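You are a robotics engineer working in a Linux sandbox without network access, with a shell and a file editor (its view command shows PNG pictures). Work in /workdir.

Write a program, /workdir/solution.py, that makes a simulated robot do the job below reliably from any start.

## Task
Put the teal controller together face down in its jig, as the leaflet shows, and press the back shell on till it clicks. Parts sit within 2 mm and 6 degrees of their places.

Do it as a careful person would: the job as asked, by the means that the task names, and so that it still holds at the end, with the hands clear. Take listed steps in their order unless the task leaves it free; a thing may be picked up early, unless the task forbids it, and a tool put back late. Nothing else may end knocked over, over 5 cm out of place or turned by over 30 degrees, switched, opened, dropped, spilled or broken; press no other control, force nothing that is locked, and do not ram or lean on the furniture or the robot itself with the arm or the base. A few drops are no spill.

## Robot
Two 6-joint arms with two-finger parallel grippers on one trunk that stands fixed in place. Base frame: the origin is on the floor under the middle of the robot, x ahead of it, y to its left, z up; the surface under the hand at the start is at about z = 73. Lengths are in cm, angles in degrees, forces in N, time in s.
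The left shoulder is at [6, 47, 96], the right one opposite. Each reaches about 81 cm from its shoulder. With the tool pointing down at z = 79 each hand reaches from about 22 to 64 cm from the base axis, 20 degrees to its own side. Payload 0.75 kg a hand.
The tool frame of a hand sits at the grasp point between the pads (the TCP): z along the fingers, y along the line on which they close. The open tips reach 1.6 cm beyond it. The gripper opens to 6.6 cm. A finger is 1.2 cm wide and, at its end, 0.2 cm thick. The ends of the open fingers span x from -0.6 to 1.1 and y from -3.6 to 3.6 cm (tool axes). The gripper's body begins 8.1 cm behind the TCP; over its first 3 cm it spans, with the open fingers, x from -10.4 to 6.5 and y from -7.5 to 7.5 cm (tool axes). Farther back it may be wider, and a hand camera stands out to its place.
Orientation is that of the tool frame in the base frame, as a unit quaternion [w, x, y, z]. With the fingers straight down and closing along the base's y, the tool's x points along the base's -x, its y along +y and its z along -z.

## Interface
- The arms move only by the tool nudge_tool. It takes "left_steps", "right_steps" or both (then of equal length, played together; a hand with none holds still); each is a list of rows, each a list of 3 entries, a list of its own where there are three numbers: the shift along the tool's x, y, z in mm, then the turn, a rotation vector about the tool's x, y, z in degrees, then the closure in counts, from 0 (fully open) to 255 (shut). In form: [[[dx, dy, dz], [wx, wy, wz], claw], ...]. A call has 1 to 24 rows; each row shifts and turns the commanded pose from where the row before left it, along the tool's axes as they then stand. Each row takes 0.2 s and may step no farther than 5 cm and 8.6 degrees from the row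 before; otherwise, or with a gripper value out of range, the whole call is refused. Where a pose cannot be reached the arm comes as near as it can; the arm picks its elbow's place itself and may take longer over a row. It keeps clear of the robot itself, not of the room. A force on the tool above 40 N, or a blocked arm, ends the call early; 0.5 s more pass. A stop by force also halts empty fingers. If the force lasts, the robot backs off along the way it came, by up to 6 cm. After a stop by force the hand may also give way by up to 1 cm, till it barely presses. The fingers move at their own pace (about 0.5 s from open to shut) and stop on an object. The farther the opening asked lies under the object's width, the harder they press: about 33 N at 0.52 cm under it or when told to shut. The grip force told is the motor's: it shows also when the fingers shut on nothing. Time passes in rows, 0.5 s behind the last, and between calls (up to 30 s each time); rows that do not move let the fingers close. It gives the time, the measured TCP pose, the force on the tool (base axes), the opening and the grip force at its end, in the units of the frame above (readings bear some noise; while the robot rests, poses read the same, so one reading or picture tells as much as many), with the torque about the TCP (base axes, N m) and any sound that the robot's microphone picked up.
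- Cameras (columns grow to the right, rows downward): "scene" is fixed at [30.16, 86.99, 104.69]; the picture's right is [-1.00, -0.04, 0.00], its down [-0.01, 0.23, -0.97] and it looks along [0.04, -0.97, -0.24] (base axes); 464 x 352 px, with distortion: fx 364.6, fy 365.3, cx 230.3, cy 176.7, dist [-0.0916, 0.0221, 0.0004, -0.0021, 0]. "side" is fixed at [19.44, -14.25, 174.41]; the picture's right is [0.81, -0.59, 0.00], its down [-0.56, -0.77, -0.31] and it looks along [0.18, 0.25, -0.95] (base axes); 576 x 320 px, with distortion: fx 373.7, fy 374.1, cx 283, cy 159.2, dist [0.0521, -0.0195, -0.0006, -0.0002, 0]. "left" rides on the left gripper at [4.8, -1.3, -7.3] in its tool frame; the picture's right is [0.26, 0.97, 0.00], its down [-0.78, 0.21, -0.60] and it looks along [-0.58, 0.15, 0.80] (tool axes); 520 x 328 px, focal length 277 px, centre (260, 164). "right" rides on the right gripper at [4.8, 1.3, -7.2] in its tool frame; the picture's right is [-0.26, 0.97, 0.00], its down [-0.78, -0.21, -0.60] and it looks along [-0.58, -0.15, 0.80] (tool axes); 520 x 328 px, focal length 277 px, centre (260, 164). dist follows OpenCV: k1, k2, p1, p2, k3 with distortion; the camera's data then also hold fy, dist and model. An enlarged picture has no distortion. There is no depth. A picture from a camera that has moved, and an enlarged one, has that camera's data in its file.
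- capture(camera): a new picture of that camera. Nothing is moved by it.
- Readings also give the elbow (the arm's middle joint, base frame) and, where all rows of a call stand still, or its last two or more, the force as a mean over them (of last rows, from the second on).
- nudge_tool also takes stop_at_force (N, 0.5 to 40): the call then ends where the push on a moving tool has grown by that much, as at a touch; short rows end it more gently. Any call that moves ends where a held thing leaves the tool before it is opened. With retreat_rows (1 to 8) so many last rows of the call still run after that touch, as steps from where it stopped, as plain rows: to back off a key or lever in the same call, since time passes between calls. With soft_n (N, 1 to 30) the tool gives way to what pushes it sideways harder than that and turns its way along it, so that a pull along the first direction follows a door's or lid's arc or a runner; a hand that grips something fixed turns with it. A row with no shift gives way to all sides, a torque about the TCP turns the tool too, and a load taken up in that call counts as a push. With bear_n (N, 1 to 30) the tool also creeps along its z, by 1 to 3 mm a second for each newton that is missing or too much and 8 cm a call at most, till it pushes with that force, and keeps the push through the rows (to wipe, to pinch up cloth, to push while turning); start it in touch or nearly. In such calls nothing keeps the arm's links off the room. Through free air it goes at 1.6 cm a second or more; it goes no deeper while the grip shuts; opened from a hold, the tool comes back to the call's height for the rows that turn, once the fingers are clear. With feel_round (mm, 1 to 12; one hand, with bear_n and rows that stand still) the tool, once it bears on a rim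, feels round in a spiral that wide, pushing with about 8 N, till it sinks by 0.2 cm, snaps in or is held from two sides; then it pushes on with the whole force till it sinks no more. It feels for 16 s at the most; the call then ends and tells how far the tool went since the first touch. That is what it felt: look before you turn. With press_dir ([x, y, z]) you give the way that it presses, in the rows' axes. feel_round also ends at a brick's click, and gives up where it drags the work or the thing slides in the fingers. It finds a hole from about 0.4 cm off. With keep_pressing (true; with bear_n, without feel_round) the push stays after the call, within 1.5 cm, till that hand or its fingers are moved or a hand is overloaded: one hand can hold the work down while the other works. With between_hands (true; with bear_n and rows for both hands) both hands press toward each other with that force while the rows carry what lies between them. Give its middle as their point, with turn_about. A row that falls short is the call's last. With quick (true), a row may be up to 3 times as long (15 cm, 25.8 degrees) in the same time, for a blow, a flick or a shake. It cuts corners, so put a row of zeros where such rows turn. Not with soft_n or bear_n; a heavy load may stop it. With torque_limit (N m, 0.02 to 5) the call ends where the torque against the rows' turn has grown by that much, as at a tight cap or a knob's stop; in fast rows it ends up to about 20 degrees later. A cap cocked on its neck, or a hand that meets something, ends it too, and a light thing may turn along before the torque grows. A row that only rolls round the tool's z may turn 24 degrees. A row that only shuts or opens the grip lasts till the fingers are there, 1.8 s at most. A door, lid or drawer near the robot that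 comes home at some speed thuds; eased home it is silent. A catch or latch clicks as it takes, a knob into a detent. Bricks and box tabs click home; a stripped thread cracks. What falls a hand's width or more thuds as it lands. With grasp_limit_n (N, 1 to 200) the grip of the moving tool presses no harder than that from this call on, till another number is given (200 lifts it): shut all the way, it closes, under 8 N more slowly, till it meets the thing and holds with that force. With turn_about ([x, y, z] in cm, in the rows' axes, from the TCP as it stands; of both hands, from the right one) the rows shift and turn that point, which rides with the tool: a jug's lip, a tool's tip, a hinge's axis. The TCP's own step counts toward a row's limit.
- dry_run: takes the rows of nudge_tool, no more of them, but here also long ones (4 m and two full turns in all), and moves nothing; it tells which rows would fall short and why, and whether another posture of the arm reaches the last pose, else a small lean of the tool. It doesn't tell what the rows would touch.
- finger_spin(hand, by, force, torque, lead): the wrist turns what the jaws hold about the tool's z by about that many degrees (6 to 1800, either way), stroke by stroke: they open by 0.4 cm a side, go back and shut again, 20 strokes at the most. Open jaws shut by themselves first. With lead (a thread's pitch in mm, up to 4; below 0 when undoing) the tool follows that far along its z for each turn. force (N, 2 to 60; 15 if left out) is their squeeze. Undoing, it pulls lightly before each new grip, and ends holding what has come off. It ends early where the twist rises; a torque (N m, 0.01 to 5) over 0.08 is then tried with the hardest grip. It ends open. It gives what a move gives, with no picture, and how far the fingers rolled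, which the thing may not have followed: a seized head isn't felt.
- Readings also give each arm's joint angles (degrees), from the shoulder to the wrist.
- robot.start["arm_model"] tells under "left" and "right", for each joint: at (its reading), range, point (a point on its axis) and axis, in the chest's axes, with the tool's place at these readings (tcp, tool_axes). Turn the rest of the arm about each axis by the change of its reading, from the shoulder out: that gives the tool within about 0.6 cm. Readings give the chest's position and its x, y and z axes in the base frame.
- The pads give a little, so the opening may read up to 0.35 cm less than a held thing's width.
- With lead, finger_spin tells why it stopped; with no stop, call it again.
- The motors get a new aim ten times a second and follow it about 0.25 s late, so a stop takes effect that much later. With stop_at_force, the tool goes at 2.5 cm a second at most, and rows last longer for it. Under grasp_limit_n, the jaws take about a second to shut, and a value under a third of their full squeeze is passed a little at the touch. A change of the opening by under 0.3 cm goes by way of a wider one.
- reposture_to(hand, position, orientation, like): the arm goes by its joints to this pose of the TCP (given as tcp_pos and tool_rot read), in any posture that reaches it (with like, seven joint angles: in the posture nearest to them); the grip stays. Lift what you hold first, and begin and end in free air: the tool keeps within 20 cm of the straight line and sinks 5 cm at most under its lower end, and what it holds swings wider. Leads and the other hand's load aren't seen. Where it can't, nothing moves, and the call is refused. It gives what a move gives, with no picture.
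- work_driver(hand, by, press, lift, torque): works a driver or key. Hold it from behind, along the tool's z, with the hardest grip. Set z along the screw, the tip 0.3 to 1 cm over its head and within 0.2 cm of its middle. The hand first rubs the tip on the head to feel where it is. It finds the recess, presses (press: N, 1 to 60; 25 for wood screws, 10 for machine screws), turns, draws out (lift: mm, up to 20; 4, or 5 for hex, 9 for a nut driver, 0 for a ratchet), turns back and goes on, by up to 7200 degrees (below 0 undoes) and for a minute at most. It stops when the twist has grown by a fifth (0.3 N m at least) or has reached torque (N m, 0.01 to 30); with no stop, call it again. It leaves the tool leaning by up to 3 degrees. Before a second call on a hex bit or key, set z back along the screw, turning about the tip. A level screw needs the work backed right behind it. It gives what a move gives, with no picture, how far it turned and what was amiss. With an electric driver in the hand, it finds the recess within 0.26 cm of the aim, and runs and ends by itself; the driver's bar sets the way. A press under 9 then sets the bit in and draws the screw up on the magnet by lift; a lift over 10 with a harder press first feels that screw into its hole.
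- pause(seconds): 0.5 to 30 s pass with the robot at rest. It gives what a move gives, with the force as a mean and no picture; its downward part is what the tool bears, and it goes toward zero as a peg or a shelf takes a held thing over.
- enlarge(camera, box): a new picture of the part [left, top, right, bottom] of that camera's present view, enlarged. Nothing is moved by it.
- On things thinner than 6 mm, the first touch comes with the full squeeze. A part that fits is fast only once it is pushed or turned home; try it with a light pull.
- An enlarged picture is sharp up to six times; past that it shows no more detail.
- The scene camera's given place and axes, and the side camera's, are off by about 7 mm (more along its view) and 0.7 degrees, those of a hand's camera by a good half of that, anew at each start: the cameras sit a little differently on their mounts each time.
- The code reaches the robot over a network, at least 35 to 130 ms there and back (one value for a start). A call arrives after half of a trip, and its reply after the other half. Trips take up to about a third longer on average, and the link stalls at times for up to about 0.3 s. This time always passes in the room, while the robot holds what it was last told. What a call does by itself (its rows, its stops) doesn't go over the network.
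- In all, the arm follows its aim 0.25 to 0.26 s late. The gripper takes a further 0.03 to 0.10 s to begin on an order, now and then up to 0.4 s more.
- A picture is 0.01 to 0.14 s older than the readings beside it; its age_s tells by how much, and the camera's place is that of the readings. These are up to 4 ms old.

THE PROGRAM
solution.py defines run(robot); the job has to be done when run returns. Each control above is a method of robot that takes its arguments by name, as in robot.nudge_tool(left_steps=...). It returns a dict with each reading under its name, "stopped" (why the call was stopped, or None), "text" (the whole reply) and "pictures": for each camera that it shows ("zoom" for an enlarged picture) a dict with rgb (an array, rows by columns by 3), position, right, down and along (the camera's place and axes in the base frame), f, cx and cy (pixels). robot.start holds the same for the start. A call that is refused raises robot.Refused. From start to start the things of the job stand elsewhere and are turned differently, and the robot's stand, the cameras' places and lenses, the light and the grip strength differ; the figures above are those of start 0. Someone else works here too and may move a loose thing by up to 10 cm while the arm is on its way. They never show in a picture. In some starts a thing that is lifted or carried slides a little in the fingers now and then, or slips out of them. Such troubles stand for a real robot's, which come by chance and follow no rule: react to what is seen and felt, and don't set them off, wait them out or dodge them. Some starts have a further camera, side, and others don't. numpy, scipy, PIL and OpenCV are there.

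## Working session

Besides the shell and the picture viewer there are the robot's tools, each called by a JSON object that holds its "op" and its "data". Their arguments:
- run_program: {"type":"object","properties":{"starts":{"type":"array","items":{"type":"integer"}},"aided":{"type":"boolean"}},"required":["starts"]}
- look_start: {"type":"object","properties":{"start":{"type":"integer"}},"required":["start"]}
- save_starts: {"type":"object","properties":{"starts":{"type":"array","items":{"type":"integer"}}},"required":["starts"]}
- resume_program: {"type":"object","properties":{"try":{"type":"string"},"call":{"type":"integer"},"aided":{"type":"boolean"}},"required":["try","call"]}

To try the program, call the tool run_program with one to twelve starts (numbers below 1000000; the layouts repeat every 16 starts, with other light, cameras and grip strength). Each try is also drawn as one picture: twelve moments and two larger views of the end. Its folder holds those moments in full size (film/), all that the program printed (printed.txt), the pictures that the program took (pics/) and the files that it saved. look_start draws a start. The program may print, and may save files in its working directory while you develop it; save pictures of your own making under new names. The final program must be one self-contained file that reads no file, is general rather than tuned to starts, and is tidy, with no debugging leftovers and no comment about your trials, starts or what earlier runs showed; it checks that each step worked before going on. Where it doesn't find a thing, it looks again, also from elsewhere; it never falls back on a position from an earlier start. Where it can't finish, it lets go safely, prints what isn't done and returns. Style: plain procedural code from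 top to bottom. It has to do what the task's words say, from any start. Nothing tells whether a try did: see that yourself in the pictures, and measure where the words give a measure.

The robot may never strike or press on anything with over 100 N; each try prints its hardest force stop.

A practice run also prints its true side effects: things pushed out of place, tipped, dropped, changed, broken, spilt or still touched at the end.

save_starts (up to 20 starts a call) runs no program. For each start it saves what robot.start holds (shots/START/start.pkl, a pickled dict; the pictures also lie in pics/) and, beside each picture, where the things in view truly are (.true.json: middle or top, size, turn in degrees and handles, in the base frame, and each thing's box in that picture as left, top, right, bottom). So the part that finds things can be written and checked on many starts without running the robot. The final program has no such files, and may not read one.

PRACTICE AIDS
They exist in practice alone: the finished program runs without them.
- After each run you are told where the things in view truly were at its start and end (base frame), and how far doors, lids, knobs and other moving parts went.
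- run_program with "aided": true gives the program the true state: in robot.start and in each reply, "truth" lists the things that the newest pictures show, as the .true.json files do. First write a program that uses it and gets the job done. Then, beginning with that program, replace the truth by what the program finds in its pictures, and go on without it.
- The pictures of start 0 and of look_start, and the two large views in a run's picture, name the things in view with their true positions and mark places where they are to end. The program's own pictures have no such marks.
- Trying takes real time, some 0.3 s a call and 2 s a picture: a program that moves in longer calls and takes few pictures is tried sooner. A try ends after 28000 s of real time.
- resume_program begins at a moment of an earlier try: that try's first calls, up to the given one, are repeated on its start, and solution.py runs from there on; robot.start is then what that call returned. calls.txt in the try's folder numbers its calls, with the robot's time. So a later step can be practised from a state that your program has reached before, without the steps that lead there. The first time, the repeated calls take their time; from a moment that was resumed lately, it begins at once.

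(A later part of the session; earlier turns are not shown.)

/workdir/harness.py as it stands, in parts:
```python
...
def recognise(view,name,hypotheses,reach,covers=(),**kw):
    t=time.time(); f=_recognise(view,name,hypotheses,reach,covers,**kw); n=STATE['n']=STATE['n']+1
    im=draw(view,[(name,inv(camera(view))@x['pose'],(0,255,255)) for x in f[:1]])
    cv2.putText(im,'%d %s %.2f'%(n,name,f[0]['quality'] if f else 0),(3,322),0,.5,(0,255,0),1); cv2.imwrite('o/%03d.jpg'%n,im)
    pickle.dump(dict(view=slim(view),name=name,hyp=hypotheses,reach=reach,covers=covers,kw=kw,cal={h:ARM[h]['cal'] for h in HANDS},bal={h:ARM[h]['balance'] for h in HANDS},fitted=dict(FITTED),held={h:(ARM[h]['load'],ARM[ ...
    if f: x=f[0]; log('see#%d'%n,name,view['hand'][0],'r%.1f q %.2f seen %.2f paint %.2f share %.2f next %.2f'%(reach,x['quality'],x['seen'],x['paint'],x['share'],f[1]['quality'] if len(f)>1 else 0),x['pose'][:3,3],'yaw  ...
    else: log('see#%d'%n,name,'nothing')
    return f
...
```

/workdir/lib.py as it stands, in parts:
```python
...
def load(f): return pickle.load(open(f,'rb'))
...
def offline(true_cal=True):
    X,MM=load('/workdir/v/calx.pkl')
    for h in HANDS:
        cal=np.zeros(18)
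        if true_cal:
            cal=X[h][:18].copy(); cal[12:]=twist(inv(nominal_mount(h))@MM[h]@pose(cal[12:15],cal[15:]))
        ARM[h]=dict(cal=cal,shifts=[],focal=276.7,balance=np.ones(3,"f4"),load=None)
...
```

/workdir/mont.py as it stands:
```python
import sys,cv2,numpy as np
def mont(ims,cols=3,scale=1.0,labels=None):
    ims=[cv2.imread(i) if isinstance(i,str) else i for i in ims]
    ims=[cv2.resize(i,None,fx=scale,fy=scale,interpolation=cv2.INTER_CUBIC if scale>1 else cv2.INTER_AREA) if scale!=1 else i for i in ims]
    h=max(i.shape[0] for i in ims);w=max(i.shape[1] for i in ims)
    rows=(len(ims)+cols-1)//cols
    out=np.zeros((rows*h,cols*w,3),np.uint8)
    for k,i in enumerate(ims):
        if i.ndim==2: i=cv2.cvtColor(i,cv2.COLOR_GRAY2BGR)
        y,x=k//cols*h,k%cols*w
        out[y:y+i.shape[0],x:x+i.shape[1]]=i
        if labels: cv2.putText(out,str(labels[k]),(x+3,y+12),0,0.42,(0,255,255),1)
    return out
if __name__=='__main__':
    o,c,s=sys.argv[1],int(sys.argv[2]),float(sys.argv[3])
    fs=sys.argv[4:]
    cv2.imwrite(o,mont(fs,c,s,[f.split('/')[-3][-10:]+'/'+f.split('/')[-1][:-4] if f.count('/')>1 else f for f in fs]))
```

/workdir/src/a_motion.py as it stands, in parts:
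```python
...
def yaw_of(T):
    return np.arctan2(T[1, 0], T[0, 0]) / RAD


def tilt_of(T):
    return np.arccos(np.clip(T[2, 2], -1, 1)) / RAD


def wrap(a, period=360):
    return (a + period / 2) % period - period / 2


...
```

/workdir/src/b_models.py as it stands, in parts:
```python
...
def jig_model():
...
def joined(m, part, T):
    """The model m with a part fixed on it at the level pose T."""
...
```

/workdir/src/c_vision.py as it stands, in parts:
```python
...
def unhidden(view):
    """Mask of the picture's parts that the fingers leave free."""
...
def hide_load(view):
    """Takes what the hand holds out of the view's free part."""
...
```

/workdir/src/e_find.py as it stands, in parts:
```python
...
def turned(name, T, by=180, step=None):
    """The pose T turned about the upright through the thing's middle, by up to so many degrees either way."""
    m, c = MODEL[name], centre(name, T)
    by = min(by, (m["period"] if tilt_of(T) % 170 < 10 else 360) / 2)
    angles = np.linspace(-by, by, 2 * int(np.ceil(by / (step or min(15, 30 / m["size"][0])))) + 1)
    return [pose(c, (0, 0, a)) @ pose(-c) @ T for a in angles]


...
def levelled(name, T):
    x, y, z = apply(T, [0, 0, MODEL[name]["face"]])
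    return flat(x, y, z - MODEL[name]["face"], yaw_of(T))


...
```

```bash
cd /workdir; cat src/e_find.py harness.py show.sh lib.py
```

```text
# ---------------------------------------------------------------- finding things

STATIONS = ((28, 8, 19), (31, 32, 16), (34, 21, 10), (41, 33, 4), (39, 8, 5), (45, 8, -10), (50, 30, -12))
FIELD = np.array([48, 0, 74.5])
LEAFLET_WIDTH = 42


def corners(name, T, margin=0):
    a, b, height = MODEL[name]["size"]
    return apply(T, np.r_[at(box(0, 0, a + margin, b + margin), 0), at(box(0, 0, a + margin, b + margin), height)])


def centre(name, T):
    return apply(T, [0, 0, MODEL[name]["size"][2] / 2])


def turned(name, T, by=180, step=None):
    """The pose T turned about the upright through the thing's middle, by up to so many degrees either way."""
    m, c = MODEL[name], centre(name, T)
    by = min(by, (m["period"] if tilt_of(T) % 170 < 10 else 360) / 2)
    angles = np.linspace(-by, by, 2 * int(np.ceil(by / (step or min(15, 30 / m["size"][0])))) + 1)
    return [pose(c, (0, 0, a)) @ pose(-c) @ T for a in angles]


def recognise(view, name, hypotheses, reach, covers=(), keep=1):
    """Looks for the thing in a view. hypotheses: (guessed poses, slack of the fit, handicap).

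    Returns what was found, the best first: dicts of quality, pose and the details of the fit.
    """
    m, cam = MODEL[name], camera(view)
    cell = .16 if m["size"][0] > 3 or reach > 4 else .08
    middle = apply(hypotheses[0][0][0], [0, 0, m["face"]])
    top, found = top_view([view], middle, [reach + norm(m["size"]) + 1.5] * 2, cell), []
    for guesses, slack, handicap in hypotheses:
        for _, guess in scan(top, m, guesses, (reach, reach), keep=keep):
            T = fit(view, m, inv(cam) @ guess, slack, cell * 1.5, covers)[0]
            T, seen, share, information = fit(view, m, T, slack, .06, covers)
            paint = paint_match(view, m, T, covers)
            quality = seen + .15 * min(paint, .6) - handicap - max(.45 - share, 0)
            found.append(dict(quality=quality, pose=cam @ T, seen=seen, paint=paint, share=share, information=information))
    return sorted(found, key=lambda f: -f["quality"])


def glance(robot, hand, name, hypotheses, reach, least=.72, points=None):
    """Takes a close picture of where the thing is thought to be. Returns what was found there, or None."""
    guesses = hypotheses[0][0]
    view = snap(robot, hand, corners(name, guesses[len(guesses) // 2], reach * .7) if points is None else points)
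    if ARM[hand]["load"] not in (None, name):
        hide_load(view)
    covers = [] if name in ("jig", ARM[hand]["load"]) else [("jig", inv(camera(view)) @ PLACE["jig"])]
    found = recognise(view, name, hypotheses, reach, covers)
    if found and found[0]["quality"] > least and found[0]["paint"] > 0:
        return dict(found[0], view=view)


def stations(robot, hand):
    """Takes the hand over its half of the table, halting at each station."""
    make_room(robot, hand)
    s = 1 if hand == "left" else -1
    for x, y, lean in STATIONS:
        travel(robot, hand, flat(x, s * y, 98, -s * 15) @ DOWN @ pose(v=(0, lean, 0)), claw=0)
        yield snap(robot, hand)


def fit_mount(hand, views):
    """Finds how the camera sits from the fingers, which alone stay dark in all views."""
    view = dict(views[0], image=np.max([v["image"] for v in views], 0), free=np.ones((HEIGHT, WIDTH), np.uint8))
    m, slack = fingers_model(np.median([v["opening"] for v in views])), [.5, .5, .5, .5, .5, .5]
    fits = [fit(view, m, pose(shift) @ inv(nominal_mount(hand)), slack, .2)
            for shift in itertools.product((-.6, -.2, .2, .6), (-.6, -.2, .2, .6), (-.4, .4))]
    T, _, _, information = max(fits, key=lambda f: f[1])
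    note_sighting(view, None, T, information)


def find_mat(views):
    """Lays the ground from the views and balances their colours on the mat's grey."""
    top = top_view(views, FIELD - [0, 0, 1.2], (38, 66), .4)
    mat = scan(top, MAT, [flat(FIELD[0], 0, MAT_TOP, yaw) for yaw in np.arange(-100, -79, 1.5)], (14, 24))[0][1]
    xs = np.arange(-45, 45, .5)
    j, i = ((apply(mat, [[x, y, 0] for x in xs for y in (19, 20, 21)])[:, :2] - top["corner"]) / top["cell"]).astype(int).T
    wood = top["maps"][8 + COLOURS.index("wood")]
    wood = wood[np.clip(i, 0, wood.shape[0] - 1), np.clip(j, 0, wood.shape[1] - 1)].reshape(-1, 3).mean(1)
    width = int(LEAFLET_WIDTH / .5)
    first = np.convolve(wood, np.ones(width), "valid").argmin()
    lay_ground(mat, (xs[first] - 2, xs[first + width - 1] + 2))
    P = apply(mat, [[x, y, 0] for x in range(-32, 33, 2) for y in range(-12, 13, 2)])
    for hand in {view["hand"] for view in views}:
        greys = []
        for view in [v for v in views if v["hand"] == hand]:
            C = apply(inv(camera(view)), P)
            j, i = pixels(view, C[in_sight(view, C, ())]).astype(int).T
            greys += list(view["image"][i, j] + 1)
        tint = np.median(greys / np.mean(greys, 1, keepdims=True), 0)
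        ARM[hand]["balance"] = (1 / tint).astype(np.float32)


def sight_jig(robot, hand, count=6):
    """Looks at the jig from postures that differ as much as they can, calibrating after each."""
    make_room(robot, hand)
    visited, slack = [], [2, 2, 2, 4, 4, 5]
    for _ in range(count + 3):
        tools, q, cost = viewpoints(hand, centre("jig", PLACE["jig"]), (24, 30, 40, 50), (5, 20, 35, 50))
        far = norm(tools[:, :3, 3] - PLACE["jig"][:3, 3], axis=1)
        cost = cost + far / 5 + abs((tools[:, :3, 0] @ PLACE["jig"][:3, 0])) * 2 + np.maximum(40 - q[:, 4], 0) / 3
        if visited:
            cost -= np.min([norm((q - v) * [2, 1, 1, 1, 1.5, .4], axis=1) for v in visited], 0) / 12
        else:
            cost += norm(q - ARM[hand]["q"], axis=1) / 40
        travel(robot, hand, tools[cost.argmin()])
        visited.append(ARM[hand]["q"])
        known = sum(s[0] == hand and s[2] is not None for s in SIGHTINGS)
        found = None
        for reach, spin in ((2.5, 8), (12, 90))[known < 1:]:
            found = found or glance(robot, hand, "jig", [(turned("jig", PLACE["jig"], spin), slack, 0)], reach, least=.62)
        if found:
            note_landmark("jig", found)
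            calibrate(3)
            PLACE["jig"] = SPOTS[SIGHTINGS[-1][2]][0]
            if known + 1 == count:
                return True
    return False


def note_landmark(name, found):
    """Notes a sighting; the thing gets a new spot if it isn't where it was seen before."""
    view, T = found["view"], found["pose"]
    known = sum(s[0] == view["hand"] and s[2] is not None for s in SIGHTINGS)
    earlier = [k for k, spot in enumerate(SPOTS) if spot[2] == name]
    if earlier:
        T = min(twins(name, T), key=lambda twin: norm(twist(inv(SPOTS[earlier[-1]][0]) @ twin)))
    if not earlier or norm((T - SPOTS[earlier[-1]][0])[:2, 3]) > max(1.5, 10 / (1 + known)):
        SPOTS.append([T, MAT_TOP + .9 * (name in ("sheet", "board")), name])
        earlier = [len(SPOTS) - 1]
    change = adjoint(inv(found["pose"]) @ T)
    note_sighting(view, earlier[-1], inv(camera(view)) @ T, change.T @ found["information"] @ change)


def survey(robot):
    """Calibrates both arms and finds where everything lies."""
    lay_ground(flat(43, 0, MAT_TOP, -90))
    ROOM["margin"] = 7
    views = []
    for hand in HANDS:
        views += stations(robot, hand)
        fit_mount(hand, views[-len(STATIONS):])
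    calibrate()
    find_mat(views)
    guesses = turned("jig", flat(*FIELD[:2], MAT_TOP, -90), step=5)
    PLACE["jig"] = max((f for hand in HANDS for f in scan(top_view([v for v in views if v["hand"] == hand], FIELD, (32, 50), .3),
                                                          MODEL["jig"], guesses, (20, 38))), key=lambda f: f[0])[1]
    if not all([sight_jig(robot, hand) for hand in HANDS[::-1]]):
        return False
    find_mat(views)
    middle = np.r_[ROOM["mat"][:2, 3], FIELD[2]]
    top, taken = top_view(views, middle, (29, 49), .2), []
    for name, m in MODEL.items():
        guess = flat(*middle[:2], MAT_TOP + .9 * (name in ("sheet", "board")), -90)
        found = scan(top, m, turned(name, guess), (18.5, 38.5), taken)
        if found:
            taken.append((name, found[0][1]))
            PLACE.setdefault(name, found[0][1])
    PLACE["jig"] = min(twins("jig", PLACE["jig"]), key=lambda T: T[1, 0])
    ROOM["margin"] = 1.2
    return True


def is_small(name):
    return MODEL[name]["size"][0] < 3


def levelled(name, T):
    x, y, z = apply(T, [0, 0, MODEL[name]["face"]])
    return flat(x, y, z - MODEL[name]["face"], yaw_of(T))


def ways_to_lie(name, T):
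    """Hypotheses for a thing that may lie anyhow with its middle about where it is in T."""
    c, own = centre(name, T), pose((0, 0, -MODEL[name]["size"][2] / 2))
    ways = [(turned(name, pose(c) @ own), [.5, .5, .8, 3, 3, 10], 0)]
    if name in RINGS:
        tips = [(0, tilt, 0) for tilt in (30, 82, 180)]
    elif is_small(name):
        tips = [(25, 0, 0), (0, 25, 0)] + ([(17, 17, 0), (180, 0, 0)] if name == "key" else [(-25, 0, 0), (0, -25, 0)])
    else:
        tips = [(0, 0, 0)]
    for tip, yaw in itertools.product(tips, (0, 90, 180, 270)):
        ways.append((turned(name, flat(*c, yaw) @ pose(v=tip) @ own, 45), [.5, .5, .8, 15, 15, 15], .03))
    return ways


def examine(robot, hand, name, T, reach=1.5):
    """Looks closely for a loose thing near the pose T and notes how it lies. Returns whether it is there."""
    slack = [.5, .5, .5, 2, 2, 8] if tilt_of(T) < 5 else [.5, .5, .5, 10, 10, 10]
    found = glance(robot, hand, name, [(turned(name, T, 45 if name == "key" else 12), slack, 0)], reach)
    if not found or found["quality"] < .84 and name != "jig":
        found = glance(robot, hand, name, ways_to_lie(name, found["pose"] if found else T), reach, .7) or found
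    if found:
        T = levelled(name, found["pose"]) if is_small(name) and tilt_of(found["pose"]) < 7 else found["pose"]
        PLACE[name] = min(twins(name, T), key=lambda twin: norm(twist(inv(PLACE[name]) @ twin)[3:]))
    return bool(found)


def look_from_afar(robot, hand, point, avoid=()):
    """Takes the hand to where the point and its surroundings show, away from the eyes in avoid. Returns the view."""
    make_room(robot, hand)
    tools, q, cost = viewpoints(hand, point, (26, 34, 44), (5, 20, 35, 50))
    eyes = (tools @ mount(hand))[:, :3, 3]
    cost = cost + norm(eyes - point, axis=1) / 6 + norm((eyes - point)[:, :2], axis=1) / 8 + norm(q - ARM[hand]["q"], axis=1) / 40
    for eye in avoid:
        cost = cost + np.maximum(16 - norm(eyes - eye, axis=1), 0)
    travel(robot, hand, tools[cost.argmin()], claw=0)
    return snap(robot, hand)


def free_hand_for(point):
    return min(HANDS, key=lambda hand: norm(point - SHOULDER[hand]) + 999 * bool(ARM[hand]["load"]))


def search(robot, name):
    """Looks for a thing that isn't where it was: from two sides nearby, then over the whole table."""
    m, eyes = MODEL[name], []
    for attempt in range(3):
        middle, reach = np.r_[PLACE[name][:2, 3], MAT_TOP + m["face"]], np.array([13, 13])
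        hand = free_hand_for(middle)
        if attempt < 2:
            views = [look_from_afar(robot, hand, middle, eyes)]
            eyes.append(camera(views[0])[:3, 3])
        else:
            views = [view for hand in HANDS if not ARM[hand]["load"] for view in stations(robot, hand)]
            middle[:2], reach = ROOM["mat"][:2, 3], np.array([22, 44])
        top = top_view(views, middle, reach + 10, .16 if attempt < 2 else .2)
        taken = [(other, T) for other, T in PLACE.items() if other not in (name, "jig") and is_small(name) and is_small(other)]
        for _, T in scan(top, m, turned(name, flat(*middle[:2], MAT_TOP)), reach, taken, 3):
            if attempt == 2:
                hand = free_hand_for(T[:3, 3])
                look_from_afar(robot, hand, T[:3, 3])
            if examine(robot, hand, name, T):
                return True
    return False
# development harness: exec'd after the sources, logs to files
import pickle,time,traceback,os
LOG=open('log.txt','w',buffering=1)
STATE=dict(t=0,n=0,truth={},calls=0,views=[])
TRUE={'controller jig':'jig','front shell':'front','main board':'board','rubber key sheet':'sheet','back shell':'back','pouch battery':'battery','vibration motor':'motor','direction key':'key',
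 **{c+' pad button':c for c in RINGS}}
np.set_printoptions(precision=2,suppress=True,linewidth=200)
def log(*a): print('%6.1f c%d'%(STATE['t'],STATE['calls']),*a,file=LOG)
class Spy:
    def __init__(s,r): s.r=r; s.start=r.start; s.Refused=r.Refused; s.see(r.start)
    def see(s,d):
        STATE['t']=d.get('time_s',STATE['t'])
        for t in d.get('truth') or []: STATE['truth'][TRUE.get(t['name'],t['name'])]=t
    def __getattr__(s,k):
        f=getattr(s.r,k)
        def g(**kw):
            d=f(**kw); s.see(d); STATE['calls']+=1
            if d.get('stopped'): log('STOPPED',d['stopped'])
            for l in d.get('text','').split('\n'):
                if 'sound' in l.lower() or 'heard' in l or 'click' in l or 'thud' in l: log('SOUND',l)
            STATE['last']=d
            return d
        return g
def draw(view,items):
    im=(255*(np.clip(view['image'],0,255)/255)**.7).astype('u1')[...,::-1].copy()
    for m,T,col in items:
        m=MODEL[m] if isinstance(m,str) else m
        P,_=edge_points(m,inv(T)[:3,3],max(4*norm(T[:3,3])/view['f'],.02))
        for u in pixels(view,apply(T,P)):
            if 0<=u[0]<im.shape[1] and 0<=u[1]<im.shape[0]: im[int(u[1]),int(u[0])]=col
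    return im
def slim(v): return {**{k:x for k,x in v.items() if k not in('colours','image','free')},'image':v['image'].astype('u1')}
def true_err(name,T):
    t=STATE['truth'].get(name)
    if not t: return ''
    return 'err %s yaw %.1f tilt(true) %s'%(centre(name,T)[:2]-t['centre'][:2],wrap(yaw_of(T)-t['yaw'],MODEL[name]['period'] or 1e-9),t['tilt'])+' z %.2f'%(T[2,3]-t['foot_top_z'][0])
os.makedirs('o',exist_ok=True)
_recognise=recognise
def recognise(view,name,hypotheses,reach,covers=(),**kw):
    t=time.time(); f=_recognise(view,name,hypotheses,reach,covers,**kw); n=STATE['n']=STATE['n']+1
    im=draw(view,[(name,inv(camera(view))@x['pose'],(0,255,255)) for x in f[:1]])
    cv2.putText(im,'%d %s %.2f'%(n,name,f[0]['quality'] if f else 0),(3,322),0,.5,(0,255,0),1); cv2.imwrite('o/%03d.jpg'%n,im)
    pickle.dump(dict(view=slim(view),name=name,hyp=hypotheses,reach=reach,covers=covers,kw=kw,cal={h:ARM[h]['cal'] for h in HANDS},bal={h:ARM[h]['balance'] for h in HANDS},fitted=dict(FITTED),held={h:(ARM[h]['load'],ARM[h].get('held')) for h in HANDS},found=f,truth=STATE['truth'].get(name)),open('o/%03d.pkl'%n,'wb'))
    if f: x=f[0]; log('see#%d'%n,name,view['hand'][0],'r%.1f q %.2f seen %.2f paint %.2f share %.2f next %.2f'%(reach,x['quality'],x['seen'],x['paint'],x['share'],f[1]['quality'] if len(f)>1 else 0),x['pose'][:3,3],'yaw %.1f tilt %.1f'%(yaw_of(x['pose']),tilt_of(x['pose'])),'' if ARM[view['hand']]['load'] else true_err(name,x['pose']),'%.1fs'%(time.time()-t))
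    else: log('see#%d'%n,name,'nothing')
    return f
_find_mat=find_mat
def find_mat(views):
    t=time.time(); _find_mat(views)
    pickle.dump(dict(views=[slim(v) for v in views],cal={h:ARM[h]['cal'] for h in HANDS},sightings=SIGHTINGS,spots=SPOTS,truth=STATE['truth']),open('survey.pkl','wb'))
    log('mat',ROOM['mat'][:2,3],yaw_of(ROOM['mat']),STATE['truth'].get('project mat',{}).get('centre'),[ARM[h]['balance'] for h in HANDS],'%.1fs'%(time.time()-t))
_survey=survey
def survey(robot):
    r=_survey(robot)
    for h in HANDS: log('cal',h,ARM[h]['cal'])
    for n,T in PLACE.items(): log('found',n,T[:3,3],'%.0f'%yaw_of(T),true_err(n,T))
    return r
_take=take_readings
def take_readings(reply):
    _take(reply)
    for h in HANDS:
        a=ARM[h]
        if 'aim' in a and abs(a['aim']-a['q']).max()>STATE.get('devlim',3.5) or 'short' in reply.get('text',''):
            log('DEVIATE',h,'aim',a.get('aim'),'q',a['q'],[l for l in reply['text'].split('\n') if 'short' in l])
_follow=follow
def follow(robot,hand,path,*a,**k):
    if STATE.get('paths'): log('path',hand,ARM[hand]['q'],'\n',np.array(path).round(0))
    return _follow(robot,hand,path,*a,**k)

def checkpoint(label):
    log('CHECKPOINT',label)
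    pickle.dump(dict(ARM=ARM,PLACE=PLACE,ROOM=ROOM,FITTED=FITTED,jig=MODEL['jig'],calls=STATE['calls'],label=label),open('cp%d.pkl'%STATE['calls'],'wb'))
def restore(robot,f):
    d=pickle.load(open(f,'rb'))
    for k in ('ARM','PLACE','ROOM','FITTED'): globals()[k].clear(); globals()[k].update(d[k])
    MODEL['jig']=d['jig']; STATE['calls']=d['calls']
_run=run
def run(robot):
    robot=Spy(robot)
    try: (experiment if 'experiment' in globals() else _run)(robot)
    except Exception: log('CRASH',traceback.format_exc()); print('CRASH')
    log('END')

TRACE=[]
def trace(show,*a):
    if show is None: TRACE.append(a); return
    if show:
        for a in TRACE: print('   #',*a,file=LOG)
    TRACE.clear()
def shown(view,m,T,text):
    n=STATE['n']=STATE['n']+1; im=draw(view,[(m,T,(0,255,255))]); cv2.putText(im,'%d seat'%n,(3,322),0,.5,(0,255,0),1); cv2.imwrite('o/%03d.jpg'%n,im)
    pickle.dump(dict(view=slim(view),T=T,fitted=dict(FITTED),cal={h:ARM[h]['cal'] for h in HANDS},held={h:(ARM[h]['load'],ARM[h].get('held')) for h in HANDS}),open('o/%03d.pkl'%n,'wb'))
    log('see#%d'%n,text)
#!/bin/bash
# show.sh rundir [from-pattern] : compact log
sed -n "/${2:-surveyed}/,\$p" $1/log.txt | grep -v '^   #' | sed 's/ next.*\] yaw/ yaw/; s/ 0\.[0-9]s$//; s/ tilt(true) 0//' | tr -s ' ' | cut -c1-150
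import glob,pickle,json,time,os,sys
for _f in sorted(glob.glob('/workdir/src/[a-y]_*.py')): exec(compile(open(_f).read(),_f,'exec'))
from mont import mont
def log(*a): pass
def checkpoint(a): pass
def trace(*a): pass
def shown(*a): pass
np.set_printoptions(precision=2,suppress=True,linewidth=200)
TRUE={'controller jig':'jig','front shell':'front','main board':'board','rubber key sheet':'sheet','back shell':'back','pouch battery':'battery','vibration motor':'motor','direction key':'key',
 **{c+' pad button':c for c in RINGS}}
def load(f): return pickle.load(open(f,'rb'))
def true_pose(t): return flat(t['centre'][0],t['centre'][1],t['foot_top_z'][0],t['yaw'])
def truth(s):
    T={}
    for f in glob.glob(f'/workdir/shots/{s}/pics/*.true.json'):
        for t in json.load(open(f))['things']:
            if t['name'] in TRUE: T[TRUE[t['name']]]=true_pose(t)
    return T
def draw(view,items,scale=1,dim=True):
    im=np.clip(view['image'],0,255).astype('u1')[...,::-1].copy()
    if dim: im[view['free']==0]=(im[view['free']==0]*.6+[0,0,50]).astype('u1')
    im=cv2.resize(im,None,fx=scale,fy=scale,interpolation=cv2.INTER_CUBIC)
    for m,T,col in items:
        m=MODEL[m] if isinstance(m,str) else m
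        P,_=edge_points(m,inv(T)[:3,3],max(4*norm(T[:3,3])/view['f']/scale,.02))
        for u in pixels(view,apply(T,P))*scale:
            if 0<=u[0]<im.shape[1] and 0<=u[1]<im.shape[0]: im[int(u[1]),int(u[0])]=col
    return im
def offline(true_cal=True):
    X,MM=load('/workdir/v/calx.pkl')
    for h in HANDS:
        cal=np.zeros(18)
        if true_cal:
            cal=X[h][:18].copy(); cal[12:]=twist(inv(nominal_mount(h))@MM[h]@pose(cal[12:15],cal[15:]))
        ARM[h]=dict(cal=cal,shifts=[],focal=276.7,balance=np.ones(3,"f4"),load=None)
def old_view(f):
    d=load(f); take_readings(d['read'])
    h=min(HANDS,key=lambda h:norm(d['position']-np.array(d['read'][h+'_tcp_pos'])))
    v=dict(hand=h,q=ARM[h]['q'].copy(),opening=ARM[h]['opening'],f=d['f'],centre=np.array([d['cx'],d['cy']]),image=np.array(d['rgb'],np.float32))
    v['free']=unhidden(v); return v
```

```bash
cd /workdir; for s in 0 15; do echo "== $s"; ./show.sh runs/022_start$s; done; echo == 7; ./show.sh runs/022_start7 | tail -32
```

```text
== 0
 165.1 c69 CHECKPOINT surveyed
 165.1 c69 PLAN front 0.1 left lean 15 5.8 None
 174.2 c71 see#13 front l r1.5 q 0.94 seen 0.85 paint 0.97 share 0.83 yaw 0.5 z 0.14
 176.3 c73 settled 2 [-0.15 0. -0.38 0.34 -0.12 0.18]
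 176.3 c74 see#14 front l r0.6 q 0.94 seen 0.85 paint 0.97 share 0.83 yaw 0.5 z 0.15
 181.2 c79 settled 5 [ 0.88 -0.48 -0.45 0.16 0.23 -0.01]
 182.4 c80 shut 5.74 19.2 grip error [-0.1 0. -0.03 0.35 0.32 0.21]
 183.6 c82 see#15 front l r0.3 q 0.94 seen 0.85 paint 0.96 share 0.76 yaw 12.7 tilt 0.7 
 183.6 c82 held change [ 0.02 -0.02 0.05 -0.24 -0.11 0.05] opening 5.74
 198.8 c86 see#16 front l r0.3 q 0.93 seen 0.84 paint 0.73 share 0.76 yaw -89.8 tilt 1.2 
 198.8 c86 held change [ 0.01 0. 0. -0.02 0.02 -0.03] opening 5.74
 198.8 c87 see#17 jig l r2.0 q 0.79 seen 0.84 paint 1.00 share 0.30 yaw -89.7 tilt 0.6 
 198.8 c87 jig change [-0.02 -0.03 0.11 0.49 -0.04 0.13]
 202.8 c90 settled 2 [ 0.36 0.21 -0.06 -0.02 -0.09 0.04]
 202.8 c90 CHECKPOINT over front
 202.8 c91 see#18 seat change [-0.04 -0. -0.01 0.01 0.07 -0.01] seen 0.83 share 0.06
 204.6 c93 settled 2 [ 0.78 -0.4 -0.72 0.19 0.33 0.04]
 204.6 c93 before [ 0.07 -0.14 0.41]
 205.9 c94 after [-0.01 0.03 -0.32] [-5.7 4.6 4.9]
 205.9 c95 see#19 seat change [ 0.01 0.05 -0.03 0.17 0.1 -0.18] seen 0.79 share 0.21
 205.9 c95 seen at [-0.03 0.02 -0.32]
 207.1 c96 down [-0.04 0.02 -0.68] [ 1.5 -0.5 2.3]
 209.9 c99 see#20 front l r0.5 q 0.94 seen 0.85 paint 0.67 share 0.83 yaw 0.3 z 0.08
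 209.9 c100 see#21 under [-0. -0. 0.05 -0.22 0.16 0.14] seen 0.82 share 0.59
 209.9 c100 SEATED front [-0.02 -0.04 0.08 0.04 0.03 0. ]
 209.9 c100 CHECKPOINT done front
 209.9 c100 PLAN key 0.6 left lean -20 2.9 None
 216.6 c103 see#22 key l r1.5 q 0.81 seen 0.72 paint 1.00 share 1.00 yaw -24.1 z 0.12
 216.6 c104 see#23 key l r1.5 q 0.81 seen 0.72 paint 1.00 share 1.00 yaw -24.3 z 0.09
 216.6 c104 lies otherwise [ 0.02 0.08 -0.11 10.02 -0. 27.52]
 216.6 c104 PLAN key 0.6 left lean -20 2.9 None
 227.8 c107 see#24 key l r1.5 q 0.86 seen 0.80 paint 0.39 share 1.00 yaw 1.1 z 0.15
 227.8 c107 lies otherwise [ 0.1 -0.01 -0.1 -8.67 0. -23.83]
 227.8 c107 PLAN key 0.6 left lean -20 2.9 None
 238.0 c110 see#25 key l r1.5 q 0.81 seen 0.72 paint 1.00 share 1.00 yaw 17.6 z 0.09
 238.0 c111 see#26 key l r1.5 q 0.79 seen 0.70 paint 1.00 share 1.00 yaw -25.1 z 0.10
 238.0 c111 lies otherwise [ 0.14 -0.01 -0. 8.94 0. 24.58]
 238.0 c111 PLAN key 0.6 left lean -20 2.9 None
 249.2 c114 see#27 key l r1.5 q 0.88 seen 0.82 paint 0.42 share 1.00 yaw 1.2 z 0.13
 249.2 c114 lies otherwise [ 0.08 0.03 -0.07 -8.99 0. -24.7 ]
 249.2 c114 PLAN key 0.6 left lean -20 2.9 None
 259.5 c117 see#28 key l r1.5 q 0.82 seen 0.73 paint 1.00 share 1.00 yaw -19.0 z 0.07
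 259.5 c118 see#29 key l r1.5 q 0.81 seen 0.72 paint 1.00 share 1.00 yaw -25.2 z 0.08
 259.5 c118 lies otherwise [ 0.09 -0.04 0.03 9.02 -0. 24.77]
 259.5 c118 PLAN key 0.6 left lean -20 2.9 None
 270.6 c121 see#30 key l r1.5 q 0.86 seen 0.80 paint 0.38 share 1.00 yaw 1.2 z 0.14
 270.6 c121 lies otherwise [ 0.09 -0.01 -0.1 -9.01 0. -24.77]
 270.6 c121 PLAN key 0.6 left lean -20 2.9 None
 280.9 c124 see#31 key l r1.5 q 0.79 seen 0.70 paint 1.00 share 1.00 yaw -10.9 z 0.08
 280.9 c125 see#32 key l r1.5 q 0.80 seen 0.71 paint 1.00 share 1.00 yaw -24.8 z 0.08
 280.9 c125 lies otherwise [ 0.13 -0.03 0.03 8.91 0. 24.48]
 280.9 c125 PLAN key 0.6 left lean -20 2.9 None
 292.1 c128 see#33 key l r1.5 q 0.86 seen 0.80 paint 0.41 share 1.00 yaw 1.4 z 0.12
 292.1 c128 lies otherwise [ 0.09 -0. -0.08 -8.97 -0. -24.64]
 292.1 c128 FAILED key
 292.1 c128 END
== 15
 152.8 c66 CHECKPOINT surveyed
 152.8 c66 PLAN front 2.3 left lean 30 5.8 None
 163.0 c68 see#13 front l r1.5 q 0.30 seen 0.26 paint 0.29 share 0.88 yaw -9.6 z -0.46
 163.0 c69 see#14 front l r1.5 q 0.33 seen 0.24 paint 0.63 share 0.77 yaw -94.7 z 0.16
 165.9 c72 see#15 front l r1.5 q 0.95 seen 0.86 paint 0.72 share 0.88 yaw 1.0 z -0.04
 165.9 c72 PLAN front 2.3 left lean 30 5.8 None
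 168.8 c74 see#16 front l r1.5 q 0.96 seen 0.87 paint 0.95 share 0.73 yaw 1.0 z 0.02
 170.7 c76 settled 2 [ 0.01 -0.87 0.37 -0.05 0.1 -0.2 ]
 170.7 c77 see#17 front l r0.6 q 0.95 seen 0.86 paint 0.98 share 0.64 yaw 1.0 z -0.01
 173.4 c80 settled 3 [-0.09 -0.12 0.21 -0.15 0.14 -0.31]
 174.7 c81 shut 5.74 19.2 grip error [-0.04 0. 0.02 -0.56 -0.27 -0.55]
 175.9 c83 see#18 front l r0.3 q 0.94 seen 0.85 paint 1.00 share 0.54 yaw -82.1 tilt 0.6 
 175.9 c83 held change [ 0.05 -0.04 0.02 -0.1 0.21 -0.2 ] opening 5.74
 180.4 c85 see#19 front l r0.3 q 0.94 seen 0.85 paint 1.00 share 0.54 yaw -88.6 tilt 0.6 
 180.4 c85 held change [ 0. 0. 0.01 -0.07 -0.13 0.08] opening 5.74
 180.4 c86 see#20 jig l r2.0 q 0.31 seen 0.44 paint 0.75 share 0.23 yaw -94.1 tilt 3.3 
 180.4 c86 FAILED front
 180.4 c86 END
== 7
 331.0 c192 see#46 under [-0.04 0.05 -0.02 -0.02 0.17 0.11] seen 0.83 share 0.59
 331.0 c192 SEATED purple [-0.02 -0.01 0.18 0.35 -0.01 0.93]
 331.0 c192 CHECKPOINT done purple
 331.0 c192 PLAN orange 3.0 left lean 30 1.4 None
 342.7 c196 see#47 orange l r1.5 q 0.95 seen 0.86 paint 0.85 share 1.00 yaw -0.0 z 0.24
 344.5 c198 settled 2 [-0. -0.79 0.42 -0.09 -0. -0.11]
 344.5 c199 see#48 orange l r0.6 q 0.95 seen 0.86 paint 0.74 share 1.00 yaw -0.0 z 0.18
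 351.8 c208 settled 9 [ 0.53 -1.32 0.09 -0.05 -0.01 0.07]
 353.2 c209 shut 1.25 22.9 grip error [ 0.06 0. 0.01 -0.17 0.07 -0.01]
 354.3 c211 see#49 orange l r0.3 q 0.93 seen 0.84 paint 0.61 share 0.56 yaw 55.7 tilt 0.8 
 354.3 c211 held change [ 0.05 0. 0.05 0.58 0.12 -1.26] opening 1.25
 359.2 c213 see#50 orange l r0.3 q 0.92 seen 0.84 paint 0.53 share 0.57 yaw 106.0 tilt 0.3 
 359.2 c213 held change [-0. 0.01 -0.03 0.39 0.1 0.93] opening 1.25
 359.2 c214 see#51 jig l r2.0 q 0.94 seen 0.85 paint 0.64 share 0.52 yaw -90.1 tilt 0.8 
 359.2 c214 jig change [-0. -0.02 -0.06 0.07 -0.32 0.07]
 365.2 c220 settled 5 [ 0.52 0.88 -0.91 0.16 0.24 -0.03]
 365.2 c220 CHECKPOINT over orange
 365.2 c221 see#52 seat change [-0.03 -0.01 0.06 0.07 0.17 -0.09] seen 0.82 share 0.35
 365.2 c221 holder change [ 0. -0. 0.02 -0.02 0.01 -0.1 ]
 366.8 c223 settled 2 [ 0.65 -0.15 -0.31 -0.05 -0.04 -0.16]
 366.8 c223 before [ 0.07 -0.12 0.35]
 368.2 c224 after [ 0.04 -0.12 0.06] [-6.6 8.1 6.2]
 371.3 c225 rubbed 0.07 [-0.01 0.02 -0.47] [ 4.6 -6.5 3.1]
 371.3 c226 see#53 seat change [-0.03 0.01 -0.05 -0.23 -0.14 0.28] seen 0.81 share 0.36
 371.3 c226 holder change [-0.02 0.02 0.03 -0.02 0.03 0.24]
 371.3 c226 seen at [ 0. -0.03 -0.44]
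 371.3 c226 down [ 0. -0.03 -0.44] [ 4.6 -6.5 3.1]
 375.0 c229 see#54 orange l r0.5 q 0.93 seen 0.84 paint 0.62 share 1.00 yaw 0.0 z 1.20
 375.0 c230 see#55 under [ 0.04 -0.02 -0.06 -0.72 0.09 -0.3 ] seen 0.83 share 0.43
 375.0 c230 SEATED orange [ 0.01 -0.02 1.24 2.69 0.58 -2.74]
 375.0 c230 FAILED orange
 375.0 c230 END
```

```bash
cd /workdir; python3 mont.py v/a.png 3 1 runs/022_start0/o/022.jpg runs/022_start0/o/024.jpg runs/022_start15/o/013.jpg runs/022_start15/o/020.jpg runs/022_start7/o/054.jpg runs/022_start7/o/053.jpg; grep -h "see#54\|see#53" runs/022_start7/log.txt
```

```text
 371.3 c226 see#53 seat change [-0.03  0.01 -0.05 -0.23 -0.14  0.28] seen 0.81 share 0.36
 375.0 c229 see#54 orange l r0.5 q 0.93 seen 0.84 paint 0.62 share 1.00 next 0.93 [46.67 -5.87 75.5 ] yaw 102.3 tilt 3.0 err [-0.31 -0.05] yaw 0.0 tilt(true) 0 z 1.20 0.1s
```

View /workdir/v/a.png

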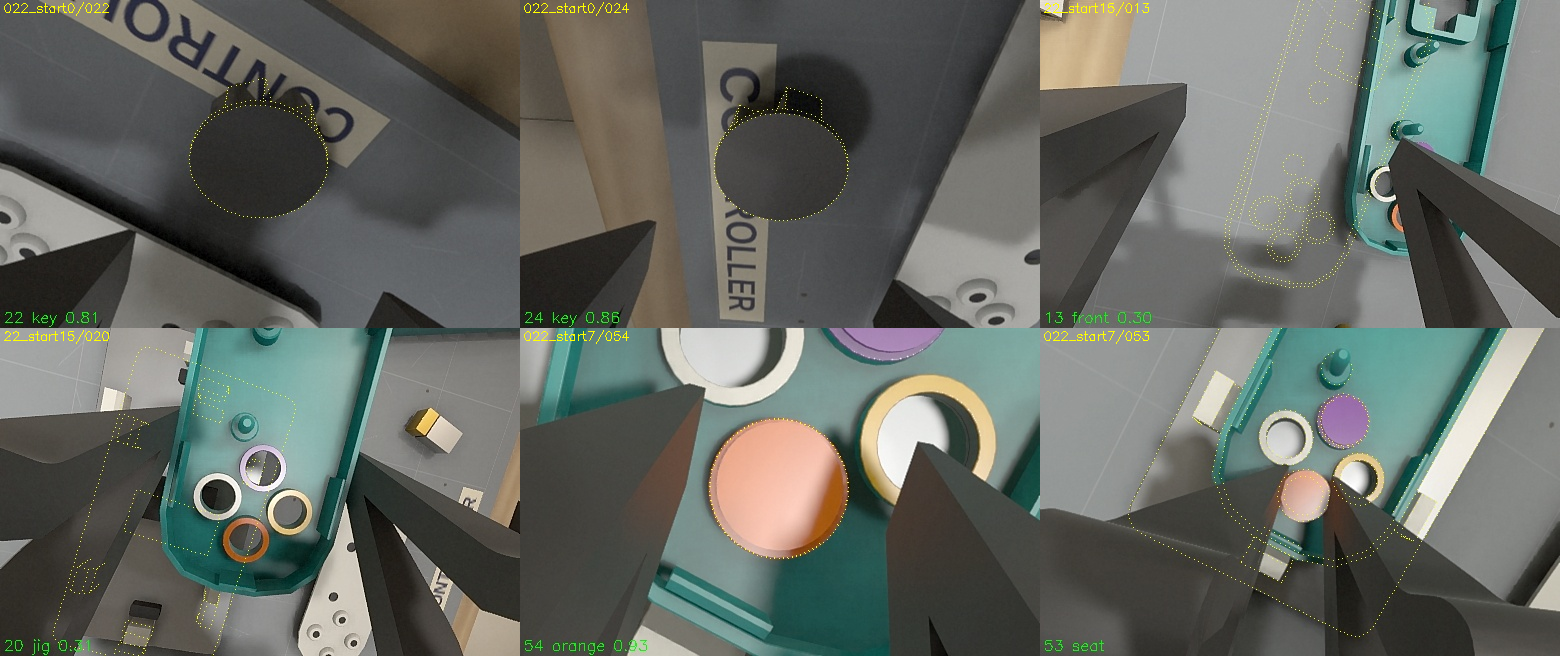

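```bash
cd /workdir; cat > t20.py <<'E'
from lib import *
offline(False)
ims=[]
fs=[f for f in sorted(glob.glob('runs/0[12]*/o/*.pkl')) if os.path.getsize(f)>1000]
K=[]
for f in fs:
    d=load(f)
    if d.get('name')=='key' and d['found']: K.append(f)
print(len(K)); 
for f in K:
    d=load(f); x=d['found'][0]; t=d['truth']; h=d['view']['hand']
    print(f,'q %.2f'%x['quality'],'held' if d.get('held',{h:[0]})[h][0] else '', 'yawerr %.0f'%wrap(yaw_of(x['pose'])-t['yaw'],90) if t else '', 'tilt %.0f'%tilt_of(x['pose']), 'f %.0f'%d['view']['f'])
d=load('runs/022_start0/o/022.pkl'); im=d['view']['image'][40:240,160:360].astype('f4'); im=np.clip((im-20)*3,0,255).astype('u1')
cv2.imwrite('v/a.png',cv2.resize(im[...,::-1],None,fx=4,fy=4,interpolation=cv2.INTER_CUBIC))
E
python3 t20.py | awk '{print}' | tail -50
```

```text
runs/019_start15/o/026.pkl q 0.87  yawerr 2 tilt 22 f 672
runs/019_start15/o/027.pkl q 0.84 held yawerr 2 tilt 22 f 685
runs/019_start15/o/028.pkl q 0.82 held yawerr 1 tilt 1 f 653
runs/019_start15/o/030.pkl q 0.86 held yawerr 3 tilt 1 f 648
runs/019_start15/o/032.pkl q 0.85 held yawerr 3 tilt 1 f 648
runs/019_start15/o/034.pkl q 0.86 held yawerr 3 tilt 1 f 648
runs/019_start15/o/036.pkl q 0.86 held yawerr 2 tilt 1 f 651
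runs/019_start15/o/038.pkl q 0.86 held yawerr 2 tilt 1 f 648
runs/019_start15/o/040.pkl q 0.84 held yawerr 2 tilt 1 f 648
runs/019_start15/o/042.pkl q 0.85 held yawerr 3 tilt 1 f 648
runs/019_start15/o/044.pkl q 0.86 held yawerr 2 tilt 1 f 651
runs/019_start15/o/046.pkl q 0.85 held yawerr 2 tilt 1 f 648
runs/019_start15/o/048.pkl q 0.86 held yawerr 2 tilt 2 f 648
runs/019_start15/o/050.pkl q 0.84 held yawerr 2 tilt 2 f 648
runs/019_start15/o/052.pkl q 0.87 held yawerr 2 tilt 2 f 648
runs/019_start7/o/028.pkl q 0.91  yawerr -0 tilt 1 f 639
runs/019_start7/o/029.pkl q 0.92  yawerr -0 tilt 1 f 756
runs/019_start7/o/030.pkl q 0.92 held yawerr 0 tilt 1 f 808
runs/019_start7/o/031.pkl q 0.92 held yawerr -0 tilt 1 f 817
runs/019_start7/o/033.pkl q 0.84 held yawerr 0 tilt 0 f 817
runs/019_start7/o/035.pkl q 0.84 held yawerr -0 tilt 0 f 813
runs/019_start7/o/037.pkl q 0.85 held yawerr 0 tilt 1 f 808
runs/019_start7/o/039.pkl q 0.83 held yawerr -0 tilt 0 f 817
runs/019_start7/o/041.pkl q 0.85 held yawerr -0 tilt 1 f 817
runs/019_start7/o/043.pkl q 0.85 held yawerr 0 tilt 1 f 817
runs/019_start7/o/045.pkl q 0.85 held yawerr -0 tilt 0 f 817
runs/019_start7/o/047.pkl q 0.83 held yawerr -0 tilt 1 f 817
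runs/019_start7/o/048.pkl q 0.84 held yawerr -0 tilt 1 f 628
runs/019_start7/o/050.pkl q 0.84 held yawerr -1 tilt 0 f 817
runs/019_start7/o/052.pkl q 0.85 held yawerr -0 tilt 0 f 810
runs/019_start7/o/054.pkl q 0.87 held yawerr 0 tilt 1 f 810
runs/019_start7/o/056.pkl q 0.84 held yawerr 0 tilt 1 f 810
runs/022_start0/o/022.pkl q 0.81  yawerr -24 tilt 1 f 578
runs/022_start0/o/023.pkl q 0.81  yawerr -24 tilt 0 f 580
runs/022_start0/o/024.pkl q 0.86  yawerr 1 tilt 1 f 553
runs/022_start0/o/025.pkl q 0.81  yawerr 18 tilt 1 f 566
runs/022_start0/o/026.pkl q 0.79  yawerr -25 tilt 0 f 580
runs/022_start0/o/027.pkl q 0.88  yawerr 1 tilt 1 f 557
runs/022_start0/o/028.pkl q 0.82  yawerr -19 tilt 0 f 550
runs/022_start0/o/029.pkl q 0.81  yawerr -25 tilt 0 f 564
runs/022_start0/o/030.pkl q 0.86  yawerr 1 tilt 1 f 564
runs/022_start0/o/031.pkl q 0.79  yawerr -11 tilt 0 f 569
runs/022_start0/o/032.pkl q 0.80  yawerr -25 tilt 0 f 582
runs/022_start0/o/033.pkl q 0.86  yawerr 1 tilt 1 f 560
runs/022_start7/o/026.pkl q 0.91  yawerr 0 tilt 1 f 642
runs/022_start7/o/027.pkl q 0.91  yawerr -0 tilt 1 f 651
runs/022_start7/o/028.pkl q 0.90  yawerr -0 tilt 1 f 749
runs/022_start7/o/029.pkl q 0.91 held yawerr 0 tilt 0 f 796
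runs/022_start7/o/030.pkl q 0.90 held yawerr -0 tilt 1 f 803
runs/022_start7/o/034.pkl q 0.91  yawerr 0 tilt 0 f 846
```

View /workdir/v/a.png

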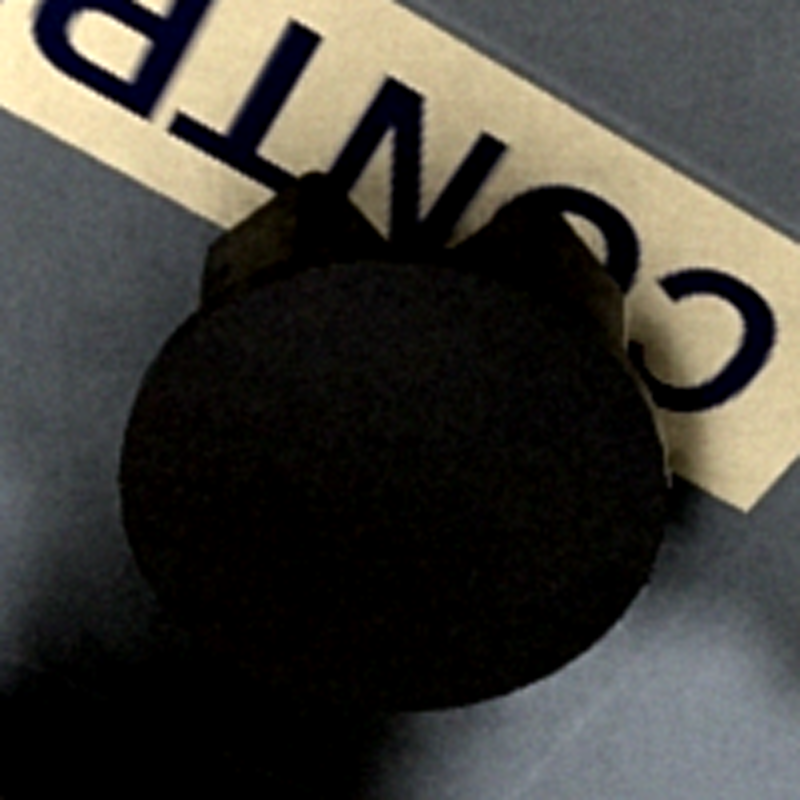

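```bash
cd /workdir; cat >> lib.py <<'E'
def review(f):
    d=load(f); v=d['view']
    for h in HANDS:
        ARM.setdefault(h,dict(shifts=[],focal=276.7,balance=np.ones(3,'f4'),load=None))
        ARM[h]['cal']=d['cal'][h]
        if 'bal' in d: ARM[h]['balance']=d['bal'][h]
        ARM[h]['load'],ARM[h]['held']=d.get('held',{}).get(h,(None,None))
    v['image']=v['image'].astype('f4'); v['free']=unhidden(v)
    MODEL['jig']=jig_model(); FITTED.clear(); FITTED['jig']=np.eye(4)
    for n,T in d.get('fitted',{}).items():
        if n!='jig': FITTED[n]=T; MODEL['jig']=joined(MODEL['jig'],MODEL[n],T)
    if ARM[v['hand']]['load'] not in (None,d.get('name')): hide_load(v)
    return d,v
E
cat > t20.py <<'E'
from lib import *
for n in range(22,34):
    d,v=review('runs/022_start0/o/%03d.pkl'%n); T=levelled('key',d['found'][0]['pose'])
    t=time.time()
    f=recognise(v,'key',[([G],[.5,.5,.5,2,2,8],0) for G in turned('key',T,45,10)[1:]],.2)
    print(n,[(round(x['quality'],2),round(wrap(yaw_of(x['pose'])-d['truth']['yaw'],90))) for x in f[:6]],'%.1f'%(time.time()-t))
E
python3 t20.py | sed 's/np.float64//g'
```

```text
22 [((0.83), -1), ((0.83), 2), ((0.82), -33), ((0.82), 35), ((0.81), -18), ((0.81), -39)] 0.5
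23 [((0.83), 2), ((0.83), -3), ((0.81), -18), ((0.81), -32), ((0.81), -24), ((0.81), -40)] 0.5
24 [((0.86), 1), ((0.86), 1), ((0.84), 38), ((0.84), 12), ((0.84), 12), ((0.83), -24)] 0.4
25 [((0.83), 2), ((0.83), 34), ((0.81), -40), ((0.81), -33), ((0.81), -19), ((0.8), -10)] 0.5
26 [((0.84), 2), ((0.81), -3), ((0.81), 33), ((0.81), -25), ((0.81), -39), ((0.8), -33)] 0.5
27 [((0.87), 1), ((0.86), 6), ((0.84), 14), ((0.83), -22), ((0.82), 39), ((0.82), -17)] 0.5
28 [((0.84), 34), ((0.84), 3), ((0.83), -33), ((0.82), -33), ((0.82), 42), ((0.82), -2)] 0.5
29 [((0.84), 1), ((0.83), -3), ((0.82), 33), ((0.82), -19), ((0.82), -39), ((0.82), -34)] 0.5
30 [((0.86), 1), ((0.85), 8), ((0.84), -23), ((0.82), 40), ((0.81), 29), ((0.8), -12)] 0.5
31 [((0.84), 3), ((0.83), 3), ((0.82), 34), ((0.82), -33), ((0.81), -19), ((0.81), -31)] 0.5
32 [((0.84), 2), ((0.83), -3), ((0.82), -33), ((0.82), 34), ((0.81), -25), ((0.81), -19)] 0.6
33 [((0.87), 1), ((0.86), 7), ((0.83), 30), ((0.83), 38), ((0.83), -28), ((0.81), -6)] 0.5
```

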